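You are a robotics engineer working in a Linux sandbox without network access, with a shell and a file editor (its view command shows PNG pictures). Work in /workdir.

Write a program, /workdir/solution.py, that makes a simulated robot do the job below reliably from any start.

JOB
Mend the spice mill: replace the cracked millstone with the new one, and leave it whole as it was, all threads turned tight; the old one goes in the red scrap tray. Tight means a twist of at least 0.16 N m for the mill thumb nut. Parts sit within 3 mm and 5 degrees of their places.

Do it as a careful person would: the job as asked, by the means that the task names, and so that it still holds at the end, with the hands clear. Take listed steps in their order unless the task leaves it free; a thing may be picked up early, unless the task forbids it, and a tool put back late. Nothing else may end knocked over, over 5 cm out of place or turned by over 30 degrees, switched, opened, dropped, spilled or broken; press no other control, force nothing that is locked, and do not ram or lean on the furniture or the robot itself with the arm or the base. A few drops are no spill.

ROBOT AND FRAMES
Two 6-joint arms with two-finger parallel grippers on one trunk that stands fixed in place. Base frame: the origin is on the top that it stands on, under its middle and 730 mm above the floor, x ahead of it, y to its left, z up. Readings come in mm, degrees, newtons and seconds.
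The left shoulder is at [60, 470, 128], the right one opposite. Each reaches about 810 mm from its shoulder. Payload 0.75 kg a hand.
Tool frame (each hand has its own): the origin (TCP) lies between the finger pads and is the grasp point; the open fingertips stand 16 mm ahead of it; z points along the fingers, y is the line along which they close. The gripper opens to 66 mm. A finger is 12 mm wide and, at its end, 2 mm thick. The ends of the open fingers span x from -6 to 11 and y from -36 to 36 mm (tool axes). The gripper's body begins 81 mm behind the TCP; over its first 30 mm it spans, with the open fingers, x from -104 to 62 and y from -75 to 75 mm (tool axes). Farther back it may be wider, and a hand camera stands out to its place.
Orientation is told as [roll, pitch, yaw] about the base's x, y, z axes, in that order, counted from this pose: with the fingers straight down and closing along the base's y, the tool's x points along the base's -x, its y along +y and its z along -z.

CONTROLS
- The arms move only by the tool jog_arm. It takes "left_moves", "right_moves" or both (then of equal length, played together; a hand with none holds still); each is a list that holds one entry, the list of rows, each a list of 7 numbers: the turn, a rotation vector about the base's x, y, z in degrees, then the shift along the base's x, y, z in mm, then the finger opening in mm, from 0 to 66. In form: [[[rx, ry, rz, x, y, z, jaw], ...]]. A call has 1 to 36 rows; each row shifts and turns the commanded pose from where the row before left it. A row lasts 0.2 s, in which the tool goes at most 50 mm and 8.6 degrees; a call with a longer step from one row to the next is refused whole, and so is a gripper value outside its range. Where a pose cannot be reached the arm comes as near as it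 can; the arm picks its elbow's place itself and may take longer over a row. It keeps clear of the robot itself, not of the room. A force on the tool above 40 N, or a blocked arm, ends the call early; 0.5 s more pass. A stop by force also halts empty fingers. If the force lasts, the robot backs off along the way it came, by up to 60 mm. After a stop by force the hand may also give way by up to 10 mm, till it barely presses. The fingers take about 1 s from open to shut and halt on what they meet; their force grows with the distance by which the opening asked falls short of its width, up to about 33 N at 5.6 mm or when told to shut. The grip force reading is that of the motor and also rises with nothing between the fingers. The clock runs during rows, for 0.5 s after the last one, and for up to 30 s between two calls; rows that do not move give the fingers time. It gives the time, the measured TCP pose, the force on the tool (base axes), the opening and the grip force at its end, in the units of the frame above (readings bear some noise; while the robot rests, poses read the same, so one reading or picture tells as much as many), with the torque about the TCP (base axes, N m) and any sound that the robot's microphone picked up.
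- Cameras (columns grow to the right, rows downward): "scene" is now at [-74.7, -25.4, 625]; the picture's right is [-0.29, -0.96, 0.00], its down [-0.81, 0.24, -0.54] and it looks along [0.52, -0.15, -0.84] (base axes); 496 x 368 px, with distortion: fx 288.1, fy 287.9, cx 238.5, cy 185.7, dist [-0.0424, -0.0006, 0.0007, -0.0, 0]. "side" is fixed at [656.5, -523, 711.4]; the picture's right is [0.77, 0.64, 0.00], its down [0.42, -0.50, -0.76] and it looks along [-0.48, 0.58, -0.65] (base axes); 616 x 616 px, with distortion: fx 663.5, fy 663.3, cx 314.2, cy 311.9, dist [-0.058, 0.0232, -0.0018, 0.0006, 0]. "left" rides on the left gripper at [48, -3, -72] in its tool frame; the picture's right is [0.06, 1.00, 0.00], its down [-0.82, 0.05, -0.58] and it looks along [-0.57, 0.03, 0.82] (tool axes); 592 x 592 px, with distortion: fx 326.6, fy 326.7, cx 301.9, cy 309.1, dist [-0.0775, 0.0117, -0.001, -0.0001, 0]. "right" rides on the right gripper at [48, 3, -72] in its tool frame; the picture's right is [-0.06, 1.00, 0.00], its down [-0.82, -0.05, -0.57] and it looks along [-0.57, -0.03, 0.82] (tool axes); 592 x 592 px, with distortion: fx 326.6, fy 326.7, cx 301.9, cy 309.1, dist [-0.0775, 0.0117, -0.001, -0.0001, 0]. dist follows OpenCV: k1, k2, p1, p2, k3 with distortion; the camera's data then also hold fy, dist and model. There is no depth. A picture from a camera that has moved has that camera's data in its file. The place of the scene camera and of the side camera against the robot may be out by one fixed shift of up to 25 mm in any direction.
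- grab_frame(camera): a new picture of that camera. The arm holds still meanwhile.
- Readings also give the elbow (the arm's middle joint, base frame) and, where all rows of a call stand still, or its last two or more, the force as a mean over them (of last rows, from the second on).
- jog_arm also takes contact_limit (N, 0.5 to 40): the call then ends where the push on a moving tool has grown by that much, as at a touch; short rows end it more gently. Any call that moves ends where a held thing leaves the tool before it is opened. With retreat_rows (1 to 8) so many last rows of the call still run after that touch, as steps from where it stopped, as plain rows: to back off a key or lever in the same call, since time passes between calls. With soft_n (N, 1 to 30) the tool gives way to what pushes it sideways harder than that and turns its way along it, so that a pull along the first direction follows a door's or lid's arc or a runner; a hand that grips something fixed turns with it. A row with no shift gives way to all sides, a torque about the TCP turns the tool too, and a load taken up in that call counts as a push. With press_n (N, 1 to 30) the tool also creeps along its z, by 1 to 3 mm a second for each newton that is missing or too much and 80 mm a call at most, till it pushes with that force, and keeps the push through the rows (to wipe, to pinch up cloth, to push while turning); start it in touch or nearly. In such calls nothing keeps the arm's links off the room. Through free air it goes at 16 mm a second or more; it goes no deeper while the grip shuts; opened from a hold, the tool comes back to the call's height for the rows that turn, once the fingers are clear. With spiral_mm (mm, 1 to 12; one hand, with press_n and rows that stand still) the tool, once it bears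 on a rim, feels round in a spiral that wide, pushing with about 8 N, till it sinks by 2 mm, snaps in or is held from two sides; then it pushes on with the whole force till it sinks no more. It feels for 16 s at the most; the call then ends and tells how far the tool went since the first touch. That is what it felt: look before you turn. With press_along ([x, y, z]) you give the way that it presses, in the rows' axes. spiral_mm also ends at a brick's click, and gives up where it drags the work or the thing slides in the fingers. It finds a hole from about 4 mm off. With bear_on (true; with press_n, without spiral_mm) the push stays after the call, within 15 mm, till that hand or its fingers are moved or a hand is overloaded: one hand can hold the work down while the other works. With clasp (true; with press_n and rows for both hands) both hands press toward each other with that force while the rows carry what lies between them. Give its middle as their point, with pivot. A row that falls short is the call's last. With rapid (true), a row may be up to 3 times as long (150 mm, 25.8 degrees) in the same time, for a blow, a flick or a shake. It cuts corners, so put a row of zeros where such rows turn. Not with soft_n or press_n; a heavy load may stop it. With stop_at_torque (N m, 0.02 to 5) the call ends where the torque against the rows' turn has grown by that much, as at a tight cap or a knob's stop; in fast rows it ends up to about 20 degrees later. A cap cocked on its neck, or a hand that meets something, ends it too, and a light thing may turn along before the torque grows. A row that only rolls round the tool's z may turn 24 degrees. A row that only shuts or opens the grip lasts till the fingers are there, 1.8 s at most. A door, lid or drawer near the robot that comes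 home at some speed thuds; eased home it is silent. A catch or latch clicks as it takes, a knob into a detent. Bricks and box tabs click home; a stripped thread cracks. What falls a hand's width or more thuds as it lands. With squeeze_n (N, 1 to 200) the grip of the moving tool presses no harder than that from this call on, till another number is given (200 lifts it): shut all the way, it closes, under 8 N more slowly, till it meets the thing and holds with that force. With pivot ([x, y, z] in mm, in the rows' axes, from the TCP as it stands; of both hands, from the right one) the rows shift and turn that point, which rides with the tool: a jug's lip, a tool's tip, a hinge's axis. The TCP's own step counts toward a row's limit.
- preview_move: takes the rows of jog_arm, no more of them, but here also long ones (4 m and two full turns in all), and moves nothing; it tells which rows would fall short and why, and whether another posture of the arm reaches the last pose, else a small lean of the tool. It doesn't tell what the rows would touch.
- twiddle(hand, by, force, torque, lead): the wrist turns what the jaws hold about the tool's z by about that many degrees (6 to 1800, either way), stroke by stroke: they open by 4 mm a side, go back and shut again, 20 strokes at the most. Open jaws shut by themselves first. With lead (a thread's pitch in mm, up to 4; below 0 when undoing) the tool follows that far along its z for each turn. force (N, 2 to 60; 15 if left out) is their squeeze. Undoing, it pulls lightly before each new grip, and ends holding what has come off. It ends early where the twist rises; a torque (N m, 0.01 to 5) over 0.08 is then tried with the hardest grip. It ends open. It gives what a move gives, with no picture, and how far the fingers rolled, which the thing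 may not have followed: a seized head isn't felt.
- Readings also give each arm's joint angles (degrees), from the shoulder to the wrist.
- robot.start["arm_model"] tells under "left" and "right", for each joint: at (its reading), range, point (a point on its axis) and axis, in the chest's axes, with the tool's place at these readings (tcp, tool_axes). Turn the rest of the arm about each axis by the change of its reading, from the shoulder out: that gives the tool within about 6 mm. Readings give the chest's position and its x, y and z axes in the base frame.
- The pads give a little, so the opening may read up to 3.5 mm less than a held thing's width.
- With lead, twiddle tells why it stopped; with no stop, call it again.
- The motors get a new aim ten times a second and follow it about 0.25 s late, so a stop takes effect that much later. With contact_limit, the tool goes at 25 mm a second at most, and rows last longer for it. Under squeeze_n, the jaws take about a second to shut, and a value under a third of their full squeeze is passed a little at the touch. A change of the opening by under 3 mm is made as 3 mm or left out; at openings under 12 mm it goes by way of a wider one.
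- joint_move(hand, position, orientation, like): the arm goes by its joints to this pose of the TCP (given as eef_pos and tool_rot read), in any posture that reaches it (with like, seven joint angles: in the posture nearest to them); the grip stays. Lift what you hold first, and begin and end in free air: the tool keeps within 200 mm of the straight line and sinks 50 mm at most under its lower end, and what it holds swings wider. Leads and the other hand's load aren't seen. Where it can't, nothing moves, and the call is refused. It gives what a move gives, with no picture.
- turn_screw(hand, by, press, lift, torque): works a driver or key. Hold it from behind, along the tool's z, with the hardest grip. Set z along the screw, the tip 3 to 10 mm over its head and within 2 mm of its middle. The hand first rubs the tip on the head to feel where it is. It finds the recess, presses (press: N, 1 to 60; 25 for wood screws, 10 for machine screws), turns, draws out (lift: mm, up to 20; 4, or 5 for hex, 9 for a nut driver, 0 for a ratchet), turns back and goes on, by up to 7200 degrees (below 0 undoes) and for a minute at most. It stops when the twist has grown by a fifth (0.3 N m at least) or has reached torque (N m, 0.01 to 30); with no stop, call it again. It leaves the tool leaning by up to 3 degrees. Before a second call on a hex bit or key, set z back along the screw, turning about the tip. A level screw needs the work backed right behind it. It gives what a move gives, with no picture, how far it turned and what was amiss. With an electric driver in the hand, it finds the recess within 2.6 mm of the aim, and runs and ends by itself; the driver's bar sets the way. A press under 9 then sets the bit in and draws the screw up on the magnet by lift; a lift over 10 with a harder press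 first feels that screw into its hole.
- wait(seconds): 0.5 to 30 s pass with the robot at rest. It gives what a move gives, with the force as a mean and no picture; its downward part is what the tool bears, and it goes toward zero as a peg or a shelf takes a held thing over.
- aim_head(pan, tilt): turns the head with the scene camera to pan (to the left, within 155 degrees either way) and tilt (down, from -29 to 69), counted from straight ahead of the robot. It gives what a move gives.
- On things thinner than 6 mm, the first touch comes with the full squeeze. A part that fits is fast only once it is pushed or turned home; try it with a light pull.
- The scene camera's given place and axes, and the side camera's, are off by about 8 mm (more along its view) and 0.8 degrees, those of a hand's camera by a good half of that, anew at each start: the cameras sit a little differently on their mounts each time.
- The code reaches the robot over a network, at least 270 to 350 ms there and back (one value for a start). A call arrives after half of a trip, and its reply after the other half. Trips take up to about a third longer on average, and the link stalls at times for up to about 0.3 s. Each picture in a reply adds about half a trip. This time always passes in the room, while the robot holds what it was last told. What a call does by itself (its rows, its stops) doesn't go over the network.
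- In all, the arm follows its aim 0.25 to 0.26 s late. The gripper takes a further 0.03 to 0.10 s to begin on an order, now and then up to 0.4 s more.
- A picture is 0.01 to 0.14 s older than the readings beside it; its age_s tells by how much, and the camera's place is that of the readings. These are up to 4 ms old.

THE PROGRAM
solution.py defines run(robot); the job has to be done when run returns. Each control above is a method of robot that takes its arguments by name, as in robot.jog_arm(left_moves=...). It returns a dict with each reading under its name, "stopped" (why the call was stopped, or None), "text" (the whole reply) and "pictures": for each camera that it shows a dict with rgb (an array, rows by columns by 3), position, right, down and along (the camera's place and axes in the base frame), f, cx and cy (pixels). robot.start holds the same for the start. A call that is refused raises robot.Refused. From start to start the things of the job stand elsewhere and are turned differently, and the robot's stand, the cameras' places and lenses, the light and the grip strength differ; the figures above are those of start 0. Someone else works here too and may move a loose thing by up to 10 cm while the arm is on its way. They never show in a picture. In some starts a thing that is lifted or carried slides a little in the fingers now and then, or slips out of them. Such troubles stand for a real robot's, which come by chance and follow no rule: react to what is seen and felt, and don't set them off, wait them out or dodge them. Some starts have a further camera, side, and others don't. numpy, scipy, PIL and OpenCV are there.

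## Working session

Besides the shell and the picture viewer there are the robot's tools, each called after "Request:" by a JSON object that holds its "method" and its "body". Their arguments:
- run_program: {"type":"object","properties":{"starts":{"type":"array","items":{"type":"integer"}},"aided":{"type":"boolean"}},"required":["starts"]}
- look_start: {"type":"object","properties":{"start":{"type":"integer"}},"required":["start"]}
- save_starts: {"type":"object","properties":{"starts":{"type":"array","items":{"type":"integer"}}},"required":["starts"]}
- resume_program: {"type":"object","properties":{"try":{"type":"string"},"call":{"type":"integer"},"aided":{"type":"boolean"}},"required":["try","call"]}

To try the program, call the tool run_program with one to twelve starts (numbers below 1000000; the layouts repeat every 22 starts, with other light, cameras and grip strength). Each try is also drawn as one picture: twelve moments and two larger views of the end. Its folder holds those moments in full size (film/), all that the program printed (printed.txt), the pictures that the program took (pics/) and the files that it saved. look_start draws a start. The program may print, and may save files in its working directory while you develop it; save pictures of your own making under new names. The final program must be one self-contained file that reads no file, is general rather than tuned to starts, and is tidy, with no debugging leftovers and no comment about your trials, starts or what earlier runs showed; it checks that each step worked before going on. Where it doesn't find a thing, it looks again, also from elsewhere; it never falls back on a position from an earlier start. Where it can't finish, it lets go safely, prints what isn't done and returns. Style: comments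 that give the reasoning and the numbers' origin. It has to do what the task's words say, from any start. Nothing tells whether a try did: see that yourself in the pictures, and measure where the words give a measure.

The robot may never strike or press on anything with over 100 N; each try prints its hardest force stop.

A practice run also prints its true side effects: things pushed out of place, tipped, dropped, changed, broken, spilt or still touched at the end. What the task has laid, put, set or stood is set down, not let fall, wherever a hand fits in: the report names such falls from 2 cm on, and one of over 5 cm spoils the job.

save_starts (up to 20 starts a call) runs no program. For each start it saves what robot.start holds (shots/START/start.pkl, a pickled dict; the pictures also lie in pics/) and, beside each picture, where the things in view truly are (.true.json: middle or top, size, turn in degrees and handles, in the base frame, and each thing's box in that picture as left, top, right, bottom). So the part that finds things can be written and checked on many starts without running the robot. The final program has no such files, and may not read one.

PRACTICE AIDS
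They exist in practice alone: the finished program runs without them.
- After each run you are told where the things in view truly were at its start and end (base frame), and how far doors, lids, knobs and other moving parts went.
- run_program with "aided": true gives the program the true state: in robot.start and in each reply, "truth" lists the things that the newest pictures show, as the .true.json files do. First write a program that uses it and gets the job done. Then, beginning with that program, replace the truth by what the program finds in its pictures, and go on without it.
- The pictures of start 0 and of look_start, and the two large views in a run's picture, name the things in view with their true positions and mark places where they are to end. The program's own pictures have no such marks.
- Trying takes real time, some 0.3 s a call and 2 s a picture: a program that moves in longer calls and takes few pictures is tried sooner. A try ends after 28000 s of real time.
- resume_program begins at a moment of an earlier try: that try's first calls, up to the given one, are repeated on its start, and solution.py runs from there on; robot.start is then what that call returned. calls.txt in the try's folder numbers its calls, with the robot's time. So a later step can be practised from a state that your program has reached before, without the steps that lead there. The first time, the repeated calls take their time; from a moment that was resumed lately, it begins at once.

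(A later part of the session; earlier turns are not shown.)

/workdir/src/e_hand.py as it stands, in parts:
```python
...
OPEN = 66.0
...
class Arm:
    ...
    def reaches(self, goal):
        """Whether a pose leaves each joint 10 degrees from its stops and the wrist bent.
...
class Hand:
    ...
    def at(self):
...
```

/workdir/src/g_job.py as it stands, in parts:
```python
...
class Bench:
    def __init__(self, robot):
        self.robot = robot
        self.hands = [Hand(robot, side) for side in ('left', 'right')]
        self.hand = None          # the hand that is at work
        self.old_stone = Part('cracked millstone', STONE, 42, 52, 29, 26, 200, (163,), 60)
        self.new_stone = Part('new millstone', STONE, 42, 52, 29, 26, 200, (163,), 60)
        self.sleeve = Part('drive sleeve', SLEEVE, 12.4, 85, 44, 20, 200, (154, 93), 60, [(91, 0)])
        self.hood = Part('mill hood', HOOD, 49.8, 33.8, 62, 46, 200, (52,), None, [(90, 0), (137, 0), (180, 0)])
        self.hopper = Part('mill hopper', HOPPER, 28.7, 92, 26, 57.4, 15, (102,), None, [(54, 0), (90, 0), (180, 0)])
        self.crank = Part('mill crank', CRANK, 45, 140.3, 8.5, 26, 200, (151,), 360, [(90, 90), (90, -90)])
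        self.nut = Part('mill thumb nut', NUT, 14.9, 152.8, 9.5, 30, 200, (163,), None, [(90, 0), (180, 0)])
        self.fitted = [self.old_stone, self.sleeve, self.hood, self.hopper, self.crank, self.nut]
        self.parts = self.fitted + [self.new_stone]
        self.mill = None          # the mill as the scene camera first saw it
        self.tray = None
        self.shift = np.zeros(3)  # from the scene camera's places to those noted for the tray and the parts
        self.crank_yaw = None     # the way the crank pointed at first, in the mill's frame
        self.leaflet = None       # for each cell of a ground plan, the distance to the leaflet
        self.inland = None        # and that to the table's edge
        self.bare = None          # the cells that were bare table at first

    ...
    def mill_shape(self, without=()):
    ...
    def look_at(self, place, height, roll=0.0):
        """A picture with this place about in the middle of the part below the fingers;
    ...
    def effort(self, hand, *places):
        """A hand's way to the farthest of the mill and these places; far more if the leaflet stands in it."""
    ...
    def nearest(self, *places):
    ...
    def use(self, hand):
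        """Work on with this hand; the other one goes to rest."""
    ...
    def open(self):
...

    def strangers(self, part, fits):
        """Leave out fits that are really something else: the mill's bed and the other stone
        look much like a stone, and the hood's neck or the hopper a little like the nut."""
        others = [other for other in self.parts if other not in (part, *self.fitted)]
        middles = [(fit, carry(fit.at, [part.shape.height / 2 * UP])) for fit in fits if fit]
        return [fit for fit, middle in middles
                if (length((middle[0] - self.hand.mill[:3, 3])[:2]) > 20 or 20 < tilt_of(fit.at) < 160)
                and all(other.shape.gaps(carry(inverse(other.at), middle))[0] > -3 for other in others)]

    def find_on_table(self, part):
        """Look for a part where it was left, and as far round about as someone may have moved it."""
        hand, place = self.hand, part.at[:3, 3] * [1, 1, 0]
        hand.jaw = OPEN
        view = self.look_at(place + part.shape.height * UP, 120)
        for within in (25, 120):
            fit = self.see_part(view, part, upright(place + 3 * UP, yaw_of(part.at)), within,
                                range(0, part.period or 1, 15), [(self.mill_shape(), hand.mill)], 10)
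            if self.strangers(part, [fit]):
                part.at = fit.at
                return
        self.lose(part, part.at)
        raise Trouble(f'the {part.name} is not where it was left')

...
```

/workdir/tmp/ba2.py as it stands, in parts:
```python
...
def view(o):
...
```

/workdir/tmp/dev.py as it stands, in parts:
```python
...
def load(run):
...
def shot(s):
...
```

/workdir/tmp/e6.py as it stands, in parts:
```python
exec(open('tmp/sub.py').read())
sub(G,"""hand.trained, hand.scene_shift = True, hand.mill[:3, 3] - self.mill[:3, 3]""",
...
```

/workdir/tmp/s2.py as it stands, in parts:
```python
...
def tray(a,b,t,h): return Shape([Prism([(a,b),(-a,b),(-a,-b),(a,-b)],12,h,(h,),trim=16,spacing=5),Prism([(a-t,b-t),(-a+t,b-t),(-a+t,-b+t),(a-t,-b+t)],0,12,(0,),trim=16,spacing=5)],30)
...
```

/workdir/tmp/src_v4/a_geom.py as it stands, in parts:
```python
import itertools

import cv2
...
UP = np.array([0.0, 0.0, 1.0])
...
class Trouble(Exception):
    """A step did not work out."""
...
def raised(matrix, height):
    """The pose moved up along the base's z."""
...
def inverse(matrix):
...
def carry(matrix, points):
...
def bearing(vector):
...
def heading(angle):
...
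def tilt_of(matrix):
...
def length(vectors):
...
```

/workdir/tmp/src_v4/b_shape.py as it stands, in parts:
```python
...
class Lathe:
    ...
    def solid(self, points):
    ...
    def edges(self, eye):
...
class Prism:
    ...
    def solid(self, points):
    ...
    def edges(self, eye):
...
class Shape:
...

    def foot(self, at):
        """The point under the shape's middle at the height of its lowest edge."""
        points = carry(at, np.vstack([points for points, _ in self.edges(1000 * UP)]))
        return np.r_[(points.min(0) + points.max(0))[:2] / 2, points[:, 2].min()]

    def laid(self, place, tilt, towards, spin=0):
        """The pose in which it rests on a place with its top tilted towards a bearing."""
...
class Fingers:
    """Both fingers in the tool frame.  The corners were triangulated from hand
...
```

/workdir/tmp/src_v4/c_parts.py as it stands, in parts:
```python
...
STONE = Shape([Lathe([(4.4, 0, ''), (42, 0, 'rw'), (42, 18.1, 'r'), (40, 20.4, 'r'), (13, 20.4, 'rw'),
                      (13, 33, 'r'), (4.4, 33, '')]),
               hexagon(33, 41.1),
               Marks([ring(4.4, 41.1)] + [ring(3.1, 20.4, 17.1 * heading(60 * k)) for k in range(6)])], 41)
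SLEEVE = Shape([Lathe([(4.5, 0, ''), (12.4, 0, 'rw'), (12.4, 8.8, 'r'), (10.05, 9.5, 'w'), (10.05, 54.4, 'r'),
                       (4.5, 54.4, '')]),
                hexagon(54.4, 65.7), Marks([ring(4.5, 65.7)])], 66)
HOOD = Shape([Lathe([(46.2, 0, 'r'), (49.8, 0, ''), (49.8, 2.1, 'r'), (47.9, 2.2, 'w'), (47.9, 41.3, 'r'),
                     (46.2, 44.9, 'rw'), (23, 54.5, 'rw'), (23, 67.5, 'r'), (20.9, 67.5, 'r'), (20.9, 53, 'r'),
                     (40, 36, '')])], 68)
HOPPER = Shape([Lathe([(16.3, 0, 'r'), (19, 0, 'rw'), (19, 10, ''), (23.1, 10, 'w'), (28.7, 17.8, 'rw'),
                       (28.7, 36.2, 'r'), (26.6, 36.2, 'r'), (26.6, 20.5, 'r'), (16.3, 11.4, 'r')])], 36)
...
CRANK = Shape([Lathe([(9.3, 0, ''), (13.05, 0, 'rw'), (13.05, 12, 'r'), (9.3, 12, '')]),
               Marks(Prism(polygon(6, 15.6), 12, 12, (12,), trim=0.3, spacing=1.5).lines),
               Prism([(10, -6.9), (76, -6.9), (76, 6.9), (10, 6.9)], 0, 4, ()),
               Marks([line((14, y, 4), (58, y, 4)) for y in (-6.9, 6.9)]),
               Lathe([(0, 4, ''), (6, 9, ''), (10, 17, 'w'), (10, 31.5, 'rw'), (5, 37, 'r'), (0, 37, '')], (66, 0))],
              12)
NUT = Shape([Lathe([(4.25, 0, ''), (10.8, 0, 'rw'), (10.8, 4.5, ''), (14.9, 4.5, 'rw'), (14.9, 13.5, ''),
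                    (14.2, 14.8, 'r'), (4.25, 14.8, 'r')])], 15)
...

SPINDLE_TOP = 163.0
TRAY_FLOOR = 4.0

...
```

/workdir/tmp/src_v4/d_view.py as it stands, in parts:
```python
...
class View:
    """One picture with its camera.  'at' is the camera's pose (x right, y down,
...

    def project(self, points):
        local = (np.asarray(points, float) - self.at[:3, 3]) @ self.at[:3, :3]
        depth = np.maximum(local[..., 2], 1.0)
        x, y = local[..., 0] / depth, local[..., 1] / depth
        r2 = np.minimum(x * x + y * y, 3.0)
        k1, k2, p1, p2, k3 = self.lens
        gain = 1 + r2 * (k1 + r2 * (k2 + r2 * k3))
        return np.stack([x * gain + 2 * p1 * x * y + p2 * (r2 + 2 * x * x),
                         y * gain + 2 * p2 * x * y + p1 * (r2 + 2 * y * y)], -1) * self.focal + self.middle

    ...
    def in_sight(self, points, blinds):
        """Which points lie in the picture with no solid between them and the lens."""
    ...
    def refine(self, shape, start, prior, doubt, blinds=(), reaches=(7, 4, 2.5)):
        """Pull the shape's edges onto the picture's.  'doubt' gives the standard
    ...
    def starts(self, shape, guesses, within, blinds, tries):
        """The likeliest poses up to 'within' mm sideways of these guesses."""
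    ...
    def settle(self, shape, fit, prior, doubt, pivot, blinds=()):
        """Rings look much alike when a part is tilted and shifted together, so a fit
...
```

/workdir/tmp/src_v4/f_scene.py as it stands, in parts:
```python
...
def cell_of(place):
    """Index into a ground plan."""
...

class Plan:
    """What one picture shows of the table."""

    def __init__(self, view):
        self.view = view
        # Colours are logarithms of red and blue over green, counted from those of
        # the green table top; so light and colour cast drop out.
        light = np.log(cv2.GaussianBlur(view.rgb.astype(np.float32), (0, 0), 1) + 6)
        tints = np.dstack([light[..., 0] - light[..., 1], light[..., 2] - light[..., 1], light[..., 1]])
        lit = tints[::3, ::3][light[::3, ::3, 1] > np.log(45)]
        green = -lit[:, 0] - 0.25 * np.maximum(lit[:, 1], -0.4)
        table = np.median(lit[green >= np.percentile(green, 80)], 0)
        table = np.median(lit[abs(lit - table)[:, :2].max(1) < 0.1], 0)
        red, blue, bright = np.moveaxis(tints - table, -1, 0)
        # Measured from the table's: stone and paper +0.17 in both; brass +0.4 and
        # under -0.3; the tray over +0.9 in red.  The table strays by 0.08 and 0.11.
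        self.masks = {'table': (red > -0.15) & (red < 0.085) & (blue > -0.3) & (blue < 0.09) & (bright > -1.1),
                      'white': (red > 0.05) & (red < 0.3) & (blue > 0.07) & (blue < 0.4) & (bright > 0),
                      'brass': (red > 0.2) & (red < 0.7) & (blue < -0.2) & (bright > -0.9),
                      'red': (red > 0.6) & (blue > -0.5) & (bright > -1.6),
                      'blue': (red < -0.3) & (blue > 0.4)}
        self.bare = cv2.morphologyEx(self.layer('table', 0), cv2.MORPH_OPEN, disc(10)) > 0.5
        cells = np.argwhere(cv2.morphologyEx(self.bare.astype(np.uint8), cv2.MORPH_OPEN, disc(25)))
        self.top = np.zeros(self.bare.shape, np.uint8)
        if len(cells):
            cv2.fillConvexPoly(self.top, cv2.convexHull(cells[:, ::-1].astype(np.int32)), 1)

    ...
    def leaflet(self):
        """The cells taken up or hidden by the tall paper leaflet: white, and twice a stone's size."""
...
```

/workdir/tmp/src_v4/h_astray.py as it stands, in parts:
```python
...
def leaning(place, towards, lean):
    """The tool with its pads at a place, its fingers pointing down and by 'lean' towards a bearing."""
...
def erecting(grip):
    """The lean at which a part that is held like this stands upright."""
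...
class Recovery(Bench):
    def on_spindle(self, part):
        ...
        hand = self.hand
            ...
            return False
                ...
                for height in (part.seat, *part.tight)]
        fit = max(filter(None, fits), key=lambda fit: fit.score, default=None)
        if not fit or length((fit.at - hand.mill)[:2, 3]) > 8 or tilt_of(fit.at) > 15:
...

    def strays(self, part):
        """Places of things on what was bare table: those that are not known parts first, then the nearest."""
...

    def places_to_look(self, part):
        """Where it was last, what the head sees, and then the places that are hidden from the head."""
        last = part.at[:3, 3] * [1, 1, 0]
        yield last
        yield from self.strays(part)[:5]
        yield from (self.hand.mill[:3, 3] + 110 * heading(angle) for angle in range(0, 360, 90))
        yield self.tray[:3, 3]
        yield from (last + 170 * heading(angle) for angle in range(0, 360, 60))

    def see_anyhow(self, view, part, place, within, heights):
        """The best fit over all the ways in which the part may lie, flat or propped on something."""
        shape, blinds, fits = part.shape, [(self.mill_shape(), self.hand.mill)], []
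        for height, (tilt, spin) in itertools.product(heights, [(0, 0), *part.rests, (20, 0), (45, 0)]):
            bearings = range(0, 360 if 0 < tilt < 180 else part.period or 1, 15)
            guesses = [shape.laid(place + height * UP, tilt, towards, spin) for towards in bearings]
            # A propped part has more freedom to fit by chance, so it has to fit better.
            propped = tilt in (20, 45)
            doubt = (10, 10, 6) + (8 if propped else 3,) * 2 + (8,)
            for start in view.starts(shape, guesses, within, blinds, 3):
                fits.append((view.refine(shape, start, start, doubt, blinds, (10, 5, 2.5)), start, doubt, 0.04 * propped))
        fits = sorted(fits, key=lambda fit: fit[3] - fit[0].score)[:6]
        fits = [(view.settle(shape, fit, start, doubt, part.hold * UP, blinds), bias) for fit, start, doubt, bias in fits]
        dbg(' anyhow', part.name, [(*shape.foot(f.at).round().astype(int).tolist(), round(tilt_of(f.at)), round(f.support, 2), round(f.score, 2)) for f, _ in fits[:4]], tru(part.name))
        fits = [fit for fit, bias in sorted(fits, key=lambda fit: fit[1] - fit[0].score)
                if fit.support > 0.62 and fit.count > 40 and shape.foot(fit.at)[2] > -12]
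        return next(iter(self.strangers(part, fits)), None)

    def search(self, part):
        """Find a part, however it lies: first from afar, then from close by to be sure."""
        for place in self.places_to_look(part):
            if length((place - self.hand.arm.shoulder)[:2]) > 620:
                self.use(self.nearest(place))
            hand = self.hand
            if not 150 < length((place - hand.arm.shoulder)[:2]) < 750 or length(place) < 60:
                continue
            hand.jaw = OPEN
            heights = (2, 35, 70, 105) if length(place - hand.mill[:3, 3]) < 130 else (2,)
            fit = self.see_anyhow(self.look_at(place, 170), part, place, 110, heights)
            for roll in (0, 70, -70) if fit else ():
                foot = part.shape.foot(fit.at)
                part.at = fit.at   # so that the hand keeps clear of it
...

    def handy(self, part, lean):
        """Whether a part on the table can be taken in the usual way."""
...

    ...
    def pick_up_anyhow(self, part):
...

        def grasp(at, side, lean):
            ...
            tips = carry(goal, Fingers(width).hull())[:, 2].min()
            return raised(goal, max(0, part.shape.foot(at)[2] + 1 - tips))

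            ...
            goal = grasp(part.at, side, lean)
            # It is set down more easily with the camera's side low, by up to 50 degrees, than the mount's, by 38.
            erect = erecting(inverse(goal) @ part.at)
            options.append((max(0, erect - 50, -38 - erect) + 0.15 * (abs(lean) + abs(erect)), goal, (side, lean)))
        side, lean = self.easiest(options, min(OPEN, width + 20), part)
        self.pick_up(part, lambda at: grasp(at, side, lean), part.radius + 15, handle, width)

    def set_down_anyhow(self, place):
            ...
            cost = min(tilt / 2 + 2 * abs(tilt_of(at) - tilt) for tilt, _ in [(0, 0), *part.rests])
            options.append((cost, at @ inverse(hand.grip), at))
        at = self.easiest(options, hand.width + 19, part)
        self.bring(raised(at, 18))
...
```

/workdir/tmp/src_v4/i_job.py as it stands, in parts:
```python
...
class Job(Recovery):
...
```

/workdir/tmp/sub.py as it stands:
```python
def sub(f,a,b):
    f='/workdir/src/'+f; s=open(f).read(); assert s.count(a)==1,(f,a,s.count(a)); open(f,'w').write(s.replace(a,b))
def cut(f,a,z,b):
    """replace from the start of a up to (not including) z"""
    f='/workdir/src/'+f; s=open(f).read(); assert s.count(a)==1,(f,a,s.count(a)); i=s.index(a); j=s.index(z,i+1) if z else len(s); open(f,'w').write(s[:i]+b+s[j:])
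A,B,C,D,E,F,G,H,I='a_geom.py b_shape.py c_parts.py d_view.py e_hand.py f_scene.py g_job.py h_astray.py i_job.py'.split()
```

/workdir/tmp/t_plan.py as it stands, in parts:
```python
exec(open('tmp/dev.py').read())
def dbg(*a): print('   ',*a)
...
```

```bash
cd /workdir && cat > tmp/e7.py <<'E'
exec(open('tmp/sub.py').read())
cut(F,"class Plan:","        self.bare = cv2.morph",'''def colours(view):
    """Masks of the pixels of each colour.  Colours are logarithms of red and blue over
    green, counted from those of the green table top; so light and colour cast drop out."""
    light = np.log(cv2.GaussianBlur(view.rgb.astype(np.float32), (0, 0), 1) + 6)
    tints = np.dstack([light[..., 0] - light[..., 1], light[..., 2] - light[..., 1], light[..., 1]])
    lit = tints[::3, ::3][light[::3, ::3, 1] > np.log(45)]
    green = -lit[:, 0] - 0.25 * np.maximum(lit[:, 1], -0.4)
    table = np.median(lit[green >= np.percentile(green, 80)], 0)
    table = np.median(lit[abs(lit - table)[:, :2].max(1) < 0.1], 0)
    red, blue, bright = np.moveaxis(tints - table, -1, 0)
    view.tint = tints - table; view.table = table
    # Measured from the table's: stone and paper +0.17 in both; brass +0.4 and
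    # under -0.3; the tray over +0.9 in red.  The table strays by 0.08 and 0.11.
    return {'table': (red > -0.15) & (red < 0.085) & (blue > -0.3) & (blue < 0.09) & (bright > -1.1),
            'white': (red > 0.05) & (red < 0.3) & (blue > 0.07) & (blue < 0.4) & (bright > 0),
            'brass': (red > 0.2) & (red < 0.7) & (blue < -0.2) & (bright > -0.9),
            'red': (red > 0.6) & (blue > -0.5) & (bright > -1.6),
            'blue': (red < -0.3) & (blue > 0.4)}


class Plan:
    """What one picture shows of the table."""

    def __init__(self, view):
        self.view, self.masks = view, colours(view)
''')
sub(B,'''    def foot(self, at):''','''    @functools.cached_property
    def stuff(self):
        """A few hundred points spread through the shape's solid."""
        corners = np.vstack([points for points, _ in self.edges(1000 * UP)])
        points = np.random.default_rng(0).uniform(corners.min(0), corners.max(0), (6000, 3))
        return points[self.solid(points)][:300]

    def foot(self, at):''')
sub(A,"import itertools\n","import functools\nimport itertools\n")
E
python3 tmp/e7.py; cat > tmp/anyd.py <<'E'
exec(open('tmp/dev.py').read())
def dbg(*a): pass
def tru(n): return ''
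ST=shot(0)[0]
class R0: start=ST
def cases():
    return [c for f in sorted(glob.glob('tmp/any_024*.pkl')) for c in pickle.load(open(f,'rb'))]
def setup(c):
    j=Job(R0); j.hand=h=j.hands[c['side']=='right']; h.state=c['state']; j.tray=c['tray']; j.leaflet=c['leaflet']; j.inland=c['inland']; j.shift=c['shift']*[1,1,0]; j.crank_yaw=c['crank_yaw']
    P={p.name:p for p in j.parts}
    for n,(a,o) in c['parts'].items(): P[n].at,P[n].on_mill=a,o
    j.fitted=[P[n] for n in c['fitted']]
    v=View({**c['pic'],'rgb':cv2.imdecode(c['pic']['rgb'],-1)}); v.at=c['at']; v.blinds=[(Fingers(c['blind'][0]),c['blind'][1])]
    return j,v,P[c['part']]
def is_true(c,part,at):
    t=c['truth'][part.name]; P=carry(at,np.vstack([p for p,_ in part.shape.edges(1000*UP)])); m=(P.min(0)+P.max(0))/2
    return length(m-t['centre'])<24 and abs(tilt_of(at)-t['tilt'])<15
E
cat > tmp/any1.py <<'E'
exec(open('tmp/anyd.py').read())
for c in cases():
    if not c['old'] or (c['run'][-1]=='1' and 330<c['n']<2164): continue
    j,v,part=setup(c); at,sup,sc,cnt=c['old']; M=colours(v)
    P=carry(at,part.shape.stuff); seen=v.in_sight(P,v.blinds+[(j.mill_shape(),j.hand.mill)]); px=np.round(v.project(P[seen])).astype(int)
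    t=v.tint[px[:,1],px[:,0]] if len(px) else np.zeros((1,3))
    print('T' if is_true(c,part,at) else 'F',c['run'][-1],c['n'],part.name[-6:],'sup %.2f sc %.2f n %d seen %.2f'%(sup,sc,cnt,seen.mean()),np.percentile(t,20,0),np.percentile(t,80,0),'tab',v.table,{k:round(m[px[:,1],px[:,0]].mean(),2).item() for k,m in M.items() if len(px) and m[px[:,1],px[:,0]].mean()>.1})
E
OMP_NUM_THREADS=1 python3 tmp/any1.py | sort -k4,4 -k1,1 | sed -E 's/ +/ /g; s/\[ /[/g; s/0\./\./g' | cut -c1-170; cat tmp/g1.out | tail -2
```

```text
F 1 2200 crank sup .67 sc .45 n 58 seen .55 [.27 -1.54 -.48] [.36 -.28 .11] tab [-.08 -.25 5.25] {'brass': .96}
F 1 2203 crank sup .63 sc .41 n 54 seen .25 [.03 .18 -.79] [.15 .38 -.44] tab [-.08 -.24 5.24] {'brass': .15}
F 1 2224 crank sup .62 sc .44 n 98 seen .78 [.01 -.03 -.43] [.04 .01 -.06] tab [-.08 -.24 5.26] {'table': .85}
T 0 293 crank sup .91 sc .70 n 116 seen 1.00 [.12 -.17 -.74] [.39 .19 .03] tab [-.19 -.18 5.24] {'brass': .13}
T 0 295 crank sup .86 sc .64 n 117 seen 1.00 [.12 -.17 -.77] [.39 .19 .04] tab [-.19 -.18 5.15] {'brass': .13}
T 0 349 crank sup .87 sc .64 n 171 seen 1.00 [.12 -.15 -.68] [.39 .19 .14] tab [-.19 -.19 5.2 ] {}
T 0 351 crank sup .82 sc .65 n 171 seen 1.00 [.1 -.14 -.72] [.38 .13 .11] tab [-.19 -.18 5.24] {}
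T 0 408 crank sup .95 sc .74 n 177 seen 1.00 [.12 -.13 -.67] [.34 .2 .08] tab [-.19 -.18 5.29] {}
T 0 410 crank sup .98 sc .76 n 174 seen 1.00 [.12 -.14 -.7 ] [.34 .21 .07] tab [-.19 -.18 5.27] {}
T 1 2236 crank sup .85 sc .64 n 113 seen 1.00 [.07 -.13 -.88] [.32 .08 .18] tab [-.09 -.26 5.17] {}
T 1 2240 crank sup .87 sc .63 n 115 seen 1.00 [.06 -.14 -1.02] [.37 .03 .15] tab [-.09 -.26 5.14] {}
T 1 2301 crank sup .82 sc .59 n 163 seen 1.00 [.15 -.16 -.78] [.37 .18 .12] tab [-.08 -.26 5.22] {}
T 1 2305 crank sup .81 sc .62 n 171 seen 1.00 [.13 -.14 -.8 ] [.32 .18 .09] tab [-.08 -.25 5.28] {}
T 1 2365 crank sup .96 sc .71 n 172 seen 1.00 [.16 -.1 -.66] [.34 .18 .11] tab [-.08 -.24 5.16] {}
T 1 2367 crank sup .91 sc .72 n 174 seen 1.00 [.13 -.13 -.84] [.32 .21 .08] tab [-.08 -.24 5.28] {}
T 2 366 crank sup .97 sc .77 n 176 seen 1.00 [.21 -.17 -.74] [.39 .13 .1 ] tab [-.18 -.19 5.17] {'brass': .1}
T 2 368 crank sup .93 sc .73 n 173 seen 1.00 [.24 -.21 -.75] [.41 .1 .06] tab [-.18 -.19 5.11] {'brass': .19}
F 2 649 hopper sup .79 sc .57 n 101 seen .38 [-.02 .15 -1.44] [.16 .23 -.78] tab [-.13 -.23 5.17] {}
F 2 657 hopper sup .66 sc .52 n 132 seen .55 [.05 -.17 -1.01] [.19 .21 -.59] tab [-.12 -.23 5.13] {}
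F 2 679 hopper sup .71 sc .46 n 58 seen .17 [.03 -.61 -1.17] [1.17 -. -.14] tab [-.12 -.23 5.29] {'table': .33, 'brass': .12, 'red': .31}
T 0 449 hopper sup .77 sc .63 n 192 seen 1.00 [-.59 .42 -.39] [-.1 .61 -.08] tab [-.19 -.18 5.18] {'blue': .51}
T 0 452 hopper sup .76 sc .61 n 194 seen 1.00 [-.69 .45 -.55] [-.21 .62 -.18] tab [-.19 -.18 5.28] {'blue': .62}
T 0 505 hopper sup .96 sc .87 n 219 seen 1.00 [-1.42 .49 -.89] [-.21 .74 -.17] tab [-.19 -.19 5.09] {'blue': .7}
T 0 507 hopper sup .99 sc .84 n 217 seen 1.00 [-1.46 .44 -.9 ] [-.18 .74 -.13] tab [-.2 -.19 5.14] {'blue': .62}
T 1 2406 hopper sup .75 sc .56 n 188 seen 1.00 [-.72 .51 -.74] [-.18 .69 -.28] tab [-.08 -.26 5.23] {'blue': .64}
T 1 2409 hopper sup .76 sc .59 n 203 seen 1.00 [-.69 .4 -.9 ] [-.12 .7 -.19] tab [-.08 -.26 5.25] {'blue': .51}
T 1 2468 hopper sup .95 sc .85 n 221 seen 1.00 [-1.64 .54 -.98] [-.25 .78 -.24] tab [-.08 -.26 5.2 ] {'blue': .76}
T 1 2470 hopper sup .97 sc .83 n 217 seen 1.00 [-1.6 .42 -.96] [-.14 .77 -.13] tab [-.08 -.25 5.23] {'blue': .61}
T 2 703 hopper sup .73 sc .52 n 187 seen 1.00 [-.53 .5 -.41] [-.14 .65 -.13] tab [-.13 -.25 5.05] {'blue': .58}
T 2 705 hopper sup .65 sc .47 n 184 seen 1.00 [-.49 .5 -.35] [-.12 .64 -.08] tab [-.14 -.25 5.1 ] {'blue': .57}
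T 0 552 l hood sup .87 sc .77 n 287 seen .78 [.27 -2.04 -.63] [.38 -.37 .12] tab [-.19 -.18 5.21] {'brass': .85}
T 0 556 l hood sup .91 sc .78 n 339 seen 1.00 [.26 -1.75 -.53] [.37 -.2 .19] tab [-.19 -.18 5.2 ] {'brass': .78}
T 0 610 l hood sup .92 sc .85 n 344 seen 1.00 [.33 -1.28 -.18] [.43 -.48 .25] tab [-.2 -.2 5.04] {'brass': .92}
T 0 612 l hood sup .93 sc .83 n 335 seen 1.00 [.3 -1.43 -.41] [.43 -.39 .26] tab [-.2 -.2 5.04] {'brass': .9}
T 1 2515 l hood sup .93 sc .81 n 322 seen .90 [.25 -1.75 -.52] [.37 -.53 .04] tab [-.07 -.26 5.28] {'brass': .88}
T 1 2517 l hood sup .95 sc .83 n 335 seen 1.00 [.25 -1.51 -.46] [.4 -.39 .18] tab [-.08 -.27 5.18] {'brass': .86}
T 1 2577 l hood sup .93 sc .81 n 344 seen 1.00 [.24 -1.19 -.26] [.39 -.29 .06] tab [-.07 -.25 5.3 ] {'brass': .82}
T 1 2579 l hood sup .95 sc .81 n 334 seen 1.00 [.25 -1.35 -.42] [.39 -.24 .11] tab [-.07 -.25 5.22] {'brass': .81}
F 2 100 mb nut sup 1.00 sc .78 n 62 seen 1.00 [.32 -.08 .13] [.35 -.01 .18] tab [-.18 -.18 5.2 ] {}
T 1 100 mb nut sup .95 sc .74 n 81 seen 1.00 [.39 -1.31 -.26] [.41 -1.05 -.02] tab [-.08 -.26 5.19] {'brass': .97}
T 1 102 mb nut sup .87 sc .62 n 86 seen 1.00 [.37 -1.67 -.29] [.43 -1.02 .04] tab [-.09 -.26 5.1 ] {'brass': .95}
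T 1 159 mb nut sup .94 sc .72 n 83 seen 1.00 [.24 -.98 -.15] [.35 -.28 .09] tab [-.08 -.24 5.3 ] {'brass': .86}
T 1 161 mb nut sup .93 sc .63 n 71 seen 1.00 [.26 -1.42 -.25] [.39 -.44 .09] tab [-.08 -.24 5.27] {'brass': .94}
T 1 217 mb nut sup .85 sc .64 n 94 seen 1.00 [.29 -1.1 -.34] [.4 -.55 .11] tab [-.08 -.26 5.09] {'brass': .93}
T 1 219 mb nut sup .91 sc .70 n 85 seen 1.00 [.23 -1.94 -.48] [.39 -.93 .05] tab [-.09 -.26 5.18] {'brass': .97}
T 1 275 mb nut sup .93 sc .71 n 94 seen 1.00 [.2 -.88 -.32] [.35 -.26 .11] tab [-.08 -.24 5.28] {'brass': .77}
T 1 277 mb nut sup .93 sc .73 n 86 seen 1.00 [.22 -1.96 -.52] [.38 -.82 -.02] tab [-.08 -.24 5.28] {'brass': .89}
T 2 102 mb nut sup .97 sc .81 n 73 seen 1.00 [.34 -1.33 -.05] [.48 -.03 .28] tab [-.19 -.19 5.09] {'brass': .61}
F 0 654 sleeve sup .90 sc .65 n 41 seen .01 [.17 .14 -.36] [.17 .16 -.19] tab [-.19 -.18 5.21] {}
F 0 658 sleeve sup .81 sc .58 n 48 seen .04 [.16 .12 -.37] [.18 .15 -.28] tab [-.19 -.18 5.32] {}
F 1 2668 sleeve sup .70 sc .50 n 197 seen 1.00 [.14 .19 -.03] [.18 .22 .3 ] tab [-.08 -.26 5.18] {'white': .77}
F 1 2671 sleeve sup .65 sc .42 n 172 seen 1.00 [.11 .18 -.17] [.15 .23 .13] tab [-.07 -.26 5.32] {'white': .44}
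T 0 686 sleeve sup .75 sc .56 n 143 seen 1.00 [.07 .13 -.16] [.15 .2 .31] tab [-.19 -.18 5.24] {'white': .68}
T 0 690 sleeve sup .81 sc .58 n 136 seen 1.00 [.02 .05 -.21] [.16 .22 .35] tab [-.2 -.18 5.13] {'table': .26, 'white': .65}
T 0 737 sleeve sup .67 sc .48 n 198 seen 1.00 [. .01 -.36] [.16 .2 .23] tab [-.18 -.18 5.27] {'table': .28, 'white': .69}
T 0 739 sleeve sup .87 sc .67 n 188 seen 1.00 [.1 .12 -.16] [.14 .2 .25] tab [-.19 -.18 5.3 ] {'table': .12, 'white': .65}
T 1 2620 sleeve sup .91 sc .68 n 176 seen 1.00 [.1 .08 -.24] [.15 .21 .23] tab [-.07 -.26 5.25] {'white': .61}
T 1 2623 sleeve sup .78 sc .56 n 189 seen 1.00 [.09 .1 -.27] [.14 .22 .26] tab [-.07 -.26 5.19] {'table': .11, 'white': .49}
T 1 2642 sleeve sup .72 sc .52 n 207 seen 1.00 [.09 .03 -.25] [.15 .23 .26] tab [-.08 -.26 5.21] {'table': .12, 'white': .66}
T 1 2644 sleeve sup .75 sc .53 n 189 seen 1.00 [.08 .1 -.27] [.13 .22 .26] tab [-.07 -.26 5.21] {'table': .13, 'white': .51}
T 1 2689 sleeve sup .73 sc .51 n 194 seen 1.00 [.09 .1 -.24] [.13 .22 .24] tab [-.07 -.25 5.25] {'white': .62}
T 1 2692 sleeve sup .78 sc .56 n 188 seen 1.00 [.07 .1 -.27] [.13 .23 .25] tab [-.07 -.26 5.25] {'table': .15, 'white': .5}
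T 1 2717 sleeve sup .67 sc .43 n 197 seen 1.00 [.01 -.06 -.47] [.15 .22 .28] tab [-.08 -.27 5.14] {'table': .26, 'white': .62}
T 1 2719 sleeve sup .74 sc .53 n 189 seen 1.00 [.08 .11 -.24] [.13 .23 .25] tab [-.07 -.26 5.2 ] {'table': .15, 'white': .55}
T 1 2741 sleeve sup .69 sc .47 n 200 seen 1.00 [-. -.07 -.59] [.15 .22 .28] tab [-.08 -.27 5.13] {'table': .32, 'white': .6}
T 1 2746 sleeve sup .79 sc .62 n 190 seen 1.00 [.08 .06 -.24] [.13 .22 .25] tab [-.08 -.25 5.23] {'table': .17, 'white': .66}
T 1 2764 sleeve sup .77 sc .55 n 205 seen 1.00 [.09 .02 -.26] [.15 .22 .26] tab [-.08 -.27 5.19] {'table': .15, 'white': .68}
T 1 2766 sleeve sup .70 sc .49 n 189 seen 1.00 [.09 .1 -.23] [.14 .23 .26] tab [-.07 -.26 5.13] {'table': .16, 'white': .52}
T 1 2821 sleeve sup .95 sc .75 n 196 seen 1.00 [.09 .1 -.21] [.16 .21 .24] tab [-.08 -.26 5.2 ] {'table': .17, 'white': .62}
T 1 2825 sleeve sup .90 sc .68 n 189 seen 1.00 [.07 .12 -.32] [.14 .24 .25] tab [-.08 -.27 5.1 ] {'table': .12, 'white': .48}
024_start2 ended 1060 OutOfReach('the arm does not reach there')
024_start2 14 184.003962712
```

```bash
cd /workdir && cat > tmp/e8.py <<'E'
exec(open('tmp/sub.py').read())
cut(F,"def colours(view):","        self.bare = cv2.morph",'''class Plan:
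    """What one picture shows of the table."""

    def __init__(self, view):
        self.view = view
        red, blue, bright = np.moveaxis(view.tints, -1, 0)
        # Measured from the table's: stone and paper +0.17 in both; brass +0.4 and
        # under -0.3; the tray over +0.9 in red.  The table strays by 0.08 and 0.11.
        self.masks = {'table': (red > -0.15) & (red < 0.085) & (blue > -0.3) & (blue < 0.09) & (bright > -1.1),
                      'white': (red > 0.05) & (red < 0.3) & (blue > 0.07) & (blue < 0.4) & (bright > 0),
                      'brass': (red > 0.2) & (red < 0.7) & (blue < -0.2) & (bright > -0.9),
                      'red': (red > 0.6) & (blue > -0.5) & (bright > -1.6)}
''')
sub(D,'''    def project(self, points):''','''    @functools.cached_property
    def tints(self):
        """Logarithms of red over green, of blue over green and of green, counted
        from those of the green table top; so light and colour cast drop out."""
        light = np.log(cv2.GaussianBlur(self.rgb.astype(np.float32), (0, 0), 1) + 6)
        tints = np.dstack([light[..., 0] - light[..., 1], light[..., 2] - light[..., 1], light[..., 1]])
        lit = tints[::3, ::3][light[::3, ::3, 1] > np.log(45)]
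        green = -lit[:, 0] - 0.25 * np.maximum(lit[:, 1], -0.4)
        table = np.median(lit[green >= np.percentile(green, 80)], 0)
        return tints - np.median(lit[abs(lit - table)[:, :2].max(1) < 0.1], 0)

    def project(self, points):''')
sub(C,'''SPINDLE_TOP = 163.0
''','''# The least and the greatest tints (see View.tints) that each shape shows, glints and shade included.
PALE, BRASS = ((0.03, 0.0, -0.6), (0.3, 0.4, 1)), ((0.18, -4, -1.2), (0.7, 0.05, 1))
TINTS = {STONE: PALE, SLEEVE: PALE, HOOD: BRASS, NUT: BRASS, HOPPER: ((-4, 0.3, -2), (-0.05, 2, 1)),
         CRANK: ((0.04, -0.35, -2), (0.55, 0.35, 0.3))}

SPINDLE_TOP = 163.0
''')
cut(G,"    def strangers(self, part, fits):","    def find_on_table",'''    def credible(self, view, part, fit):
        """Edges alone also fit the mill, the other parts and the leaflet's drawings.  So a part has
        to be mostly in sight, have its own colour, rest on something, and not be inside anything."""
        if not fit:
            return False
        mill, foot, points = self.mill_shape([part]), part.shape.foot(fit.at), carry(fit.at, part.shape.stuff)
        seen = view.in_sight(points, view.blinds + [(mill, self.hand.mill)])
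        if seen.mean() < 0.4 or foot[2] < -12 or not self.leaflet[cell_of(foot - self.shift)]:
            return False
        columns, rows = np.round(view.project(points[seen])).astype(int).T
        tints, (least, most) = view.tints[rows, columns], TINTS[part.shape]
        on_mill = carry(inverse(self.hand.mill), points)
        # The new stone's place is known from the head's picture only, to about 12 mm.
        gaps = np.min([other.shape.gaps(carry(inverse(other.at), points))
                       for other in self.parts if other not in (part, *self.fitted)] + [np.full(len(points), 99)], 0)
        dbg(' credible', part.name, seen.mean(), ((tints > least) & (tints < most)).all(1).mean(), (mill.solid(on_mill) | (gaps < -12)).mean(), foot[2], min(gaps.min(), mill.gaps(on_mill).min()))
        return (((tints > least) & (tints < most)).all(1).mean() > 0.55
                and (mill.solid(on_mill) | (gaps < -12)).mean() < 0.2
                and (foot[2] < 16 or min(gaps.min(), mill.gaps(on_mill).min()) < 6))

''')
sub(G,"if self.strangers(part, [fit]):","if self.credible(view, part, fit):")
cut(H,"    def places_to_look","    def handy",'''    def places_to_look(self, part):
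        """Places and heights: where it was last, what the head sees, and then what is hidden from the head."""
        last, mill = part.at[:3, 3] * [1, 1, 0], self.hand.mill[:3, 3]
        yield last, (2,)
        yield from ((place, (2, 20)) for place in self.strays(part)[:3])
        yield mill, (35, 70, 105)
        yield from ((mill + 110 * heading(angle), (2, 35)) for angle in range(0, 360, 90))
        yield self.tray[:3, 3], (4,)
        yield from ((last + 170 * heading(angle), (2,)) for angle in range(0, 360, 60))

    def see_anyhow(self, view, part, place, within, heights):
        """The best fit over all the ways in which the part may lie, flat or propped on something."""
        shape, blinds, trials = part.shape, [(self.mill_shape(), self.hand.mill)], []
        for height, (tilt, spin) in itertools.product(heights, [(0, 0), *part.rests, (20, 0), (45, 0)]):
            bearings = range(0, 360 if 0 < tilt < 180 else part.period or 1, 15)
            guesses = [shape.laid(place + height * UP, tilt, towards, spin) for towards in bearings]
            # A propped part has more freedom to fit by chance, so it has to fit better.
            bias, slant = (0.05, 8) if tilt in (20, 45) else (0, 3)
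            doubt = (10, 10, 6, slant, slant, 8)
            for start in view.starts(shape, guesses, within, blinds, 3):
                fit = view.refine(shape, start, start, doubt, blinds, (10, 5, 2.5))
                if fit.support > 0.35 and self.credible(view, part, fit):
                    trials.append((fit.score - bias, fit, start, doubt, bias))
        best = (0.44, None)   # true fits score 0.47 to 0.87
        for _, fit, start, doubt, bias in sorted(trials, key=lambda trial: -trial[0])[:4]:
            fit = view.settle(shape, fit, start, doubt, part.hold * UP, blinds)
            dbg(' anyhow', part.name, shape.foot(fit.at), tilt_of(fit.at), fit.support, fit.score - bias, fit.count, tru(part.name))
            if fit.score - bias > best[0] and fit.support > 0.62 and self.credible(view, part, fit):
                best = fit.score - bias, fit
        return best[1]

    def search(self, part):
        """Find a part, however it lies: first from afar, then from close by to be sure."""
        for place, heights in self.places_to_look(part):
            if self.effort(self.hand, place) > 620:
                self.use(self.nearest(place))
            hand, cell = self.hand, cell_of(place - self.shift)
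            if (self.effort(hand, place) > 750 or length((place - hand.arm.shoulder)[:2]) < 150
                    or length(place) < 60 or not self.inland[cell]):
                continue
            hand.jaw = OPEN
            fit = self.see_anyhow(self.look_at(place, 170), part, place, 120, heights)
            for roll in (0, 70, -70) if fit else ():
                foot = part.shape.foot(fit.at)
                part.at = fit.at   # so that the hand keeps clear of it
                view = self.look_at(foot, 3 * min(part.radius, 35) + 12, roll)
                close = self.see_anyhow(view, part, foot * [1, 1, 0], 15, (2, foot[2]) if foot[2] > 8 else (2,))
                if close:
                    part.at = close.at
                    return
        raise Trouble(f'the {part.name} is not to be found')

''')
sub(H,"fit = max(filter(None, fits), key=lambda fit: fit.score, default=None)",
      "fit = max((fit for fit in fits if self.credible(view, part, fit)), key=lambda fit: fit.score, default=None)")
cut(H,"            # It is set down more easily","        side, lean = self.easiest",'''            # The leans at which it would then stand or lie.  The camera's side of the
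            # gripper can dip by 50 degrees, the mount's by 38.
            erect = erecting(inverse(goal) @ part.at)
            cost = min(tilt / 2 + 2 * max(0, needed - 50, -38 - needed) + 0.15 * abs(needed)
                       for tilt, _ in [(0, 0), *part.rests] for needed in (erect - tilt, erect + tilt))
            options.append((cost + 0.15 * abs(lean), goal, (side, lean)))
''')
sub(H,"            return raised(goal, max(0, part.shape.foot(at)[2] + 1 - tips))","            return raised(goal, max(0, part.shape.foot(at)[2] + 2.5 - tips))")
sub(H,'''            options.append((cost, at @ inverse(hand.grip), at))
''','''            # On its side, it should point a way from which the arm can right it next.
            if tilt_of(at) > 45 and not hand.arm.reaches(leaning(place + 15 * UP, bearing(at[:3, 2]), -42)):
                cost += 40
            options.append((cost, at @ inverse(hand.grip), at))
''')
E
python3 tmp/e8.py; cat tmp/g1.out | tail -2
cat > tmp/any2.py <<'E'
exec(open('tmp/anyd.py').read())
C=[c for c in cases() if not (c['run'][-1]=='1' and 330<c['n']<2164)]
for c in C[int(sys.argv[1])::2]:
    j,v,part=setup(c); place,within,heights=c['args']; t=c['truth'][part.name]; t0=time.process_time()
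    d=length((place-t['centre'])[:2])
    f=j.see_anyhow(v,part,place*[1,1,0],120 if within>100 else within,(2,) if within>100 else heights)
    old='-' if not c['old'] else 'T' if is_true(c,part,c['old'][0]) else 'F'; new='-' if not f else 'T' if is_true(c,part,f.at) else 'F'
    print(old+new,c['run'][-1],c['n'],part.name[-6:],'within',within,'dist',round(d),'tilt',t['tilt'],f and '%.2f %.2f t%d'%(f.support,f.score,tilt_of(f.at)),'%.0fs'%(time.process_time()-t0),flush=True)
E
export OMP_NUM_THREADS=1 OPENCV_FOR_THREADS_NUM=1; (timeout 560 python3 tmp/any2.py 0 > tmp/a0.txt 2>&1 & timeout 560 python3 tmp/any2.py 1 > tmp/a1.txt 2>&1; wait); cat tmp/a0.txt tmp/a1.txt | cut -c1-2 | sort | uniq -c; cat tmp/a0.txt tmp/a1.txt | grep -vE "^(TT|--|F-)" | sort
```

```text
024_start2 ended 1060 OutOfReach('the arm does not reach there')
024_start2 14 184.003962712
     10 --
      9 F-
      1 FF
      1 FT
      1 T-
     58 TT
FF 2 100 mb nut within 110 dist 17 tilt 0 1.00 0.78 t17 3s
FT 0 654 sleeve within 110 dist 79 tilt 91 0.80 0.62 t88 7s
T- 1 2717 sleeve within 110 dist 30 tilt 91 None 7s
```

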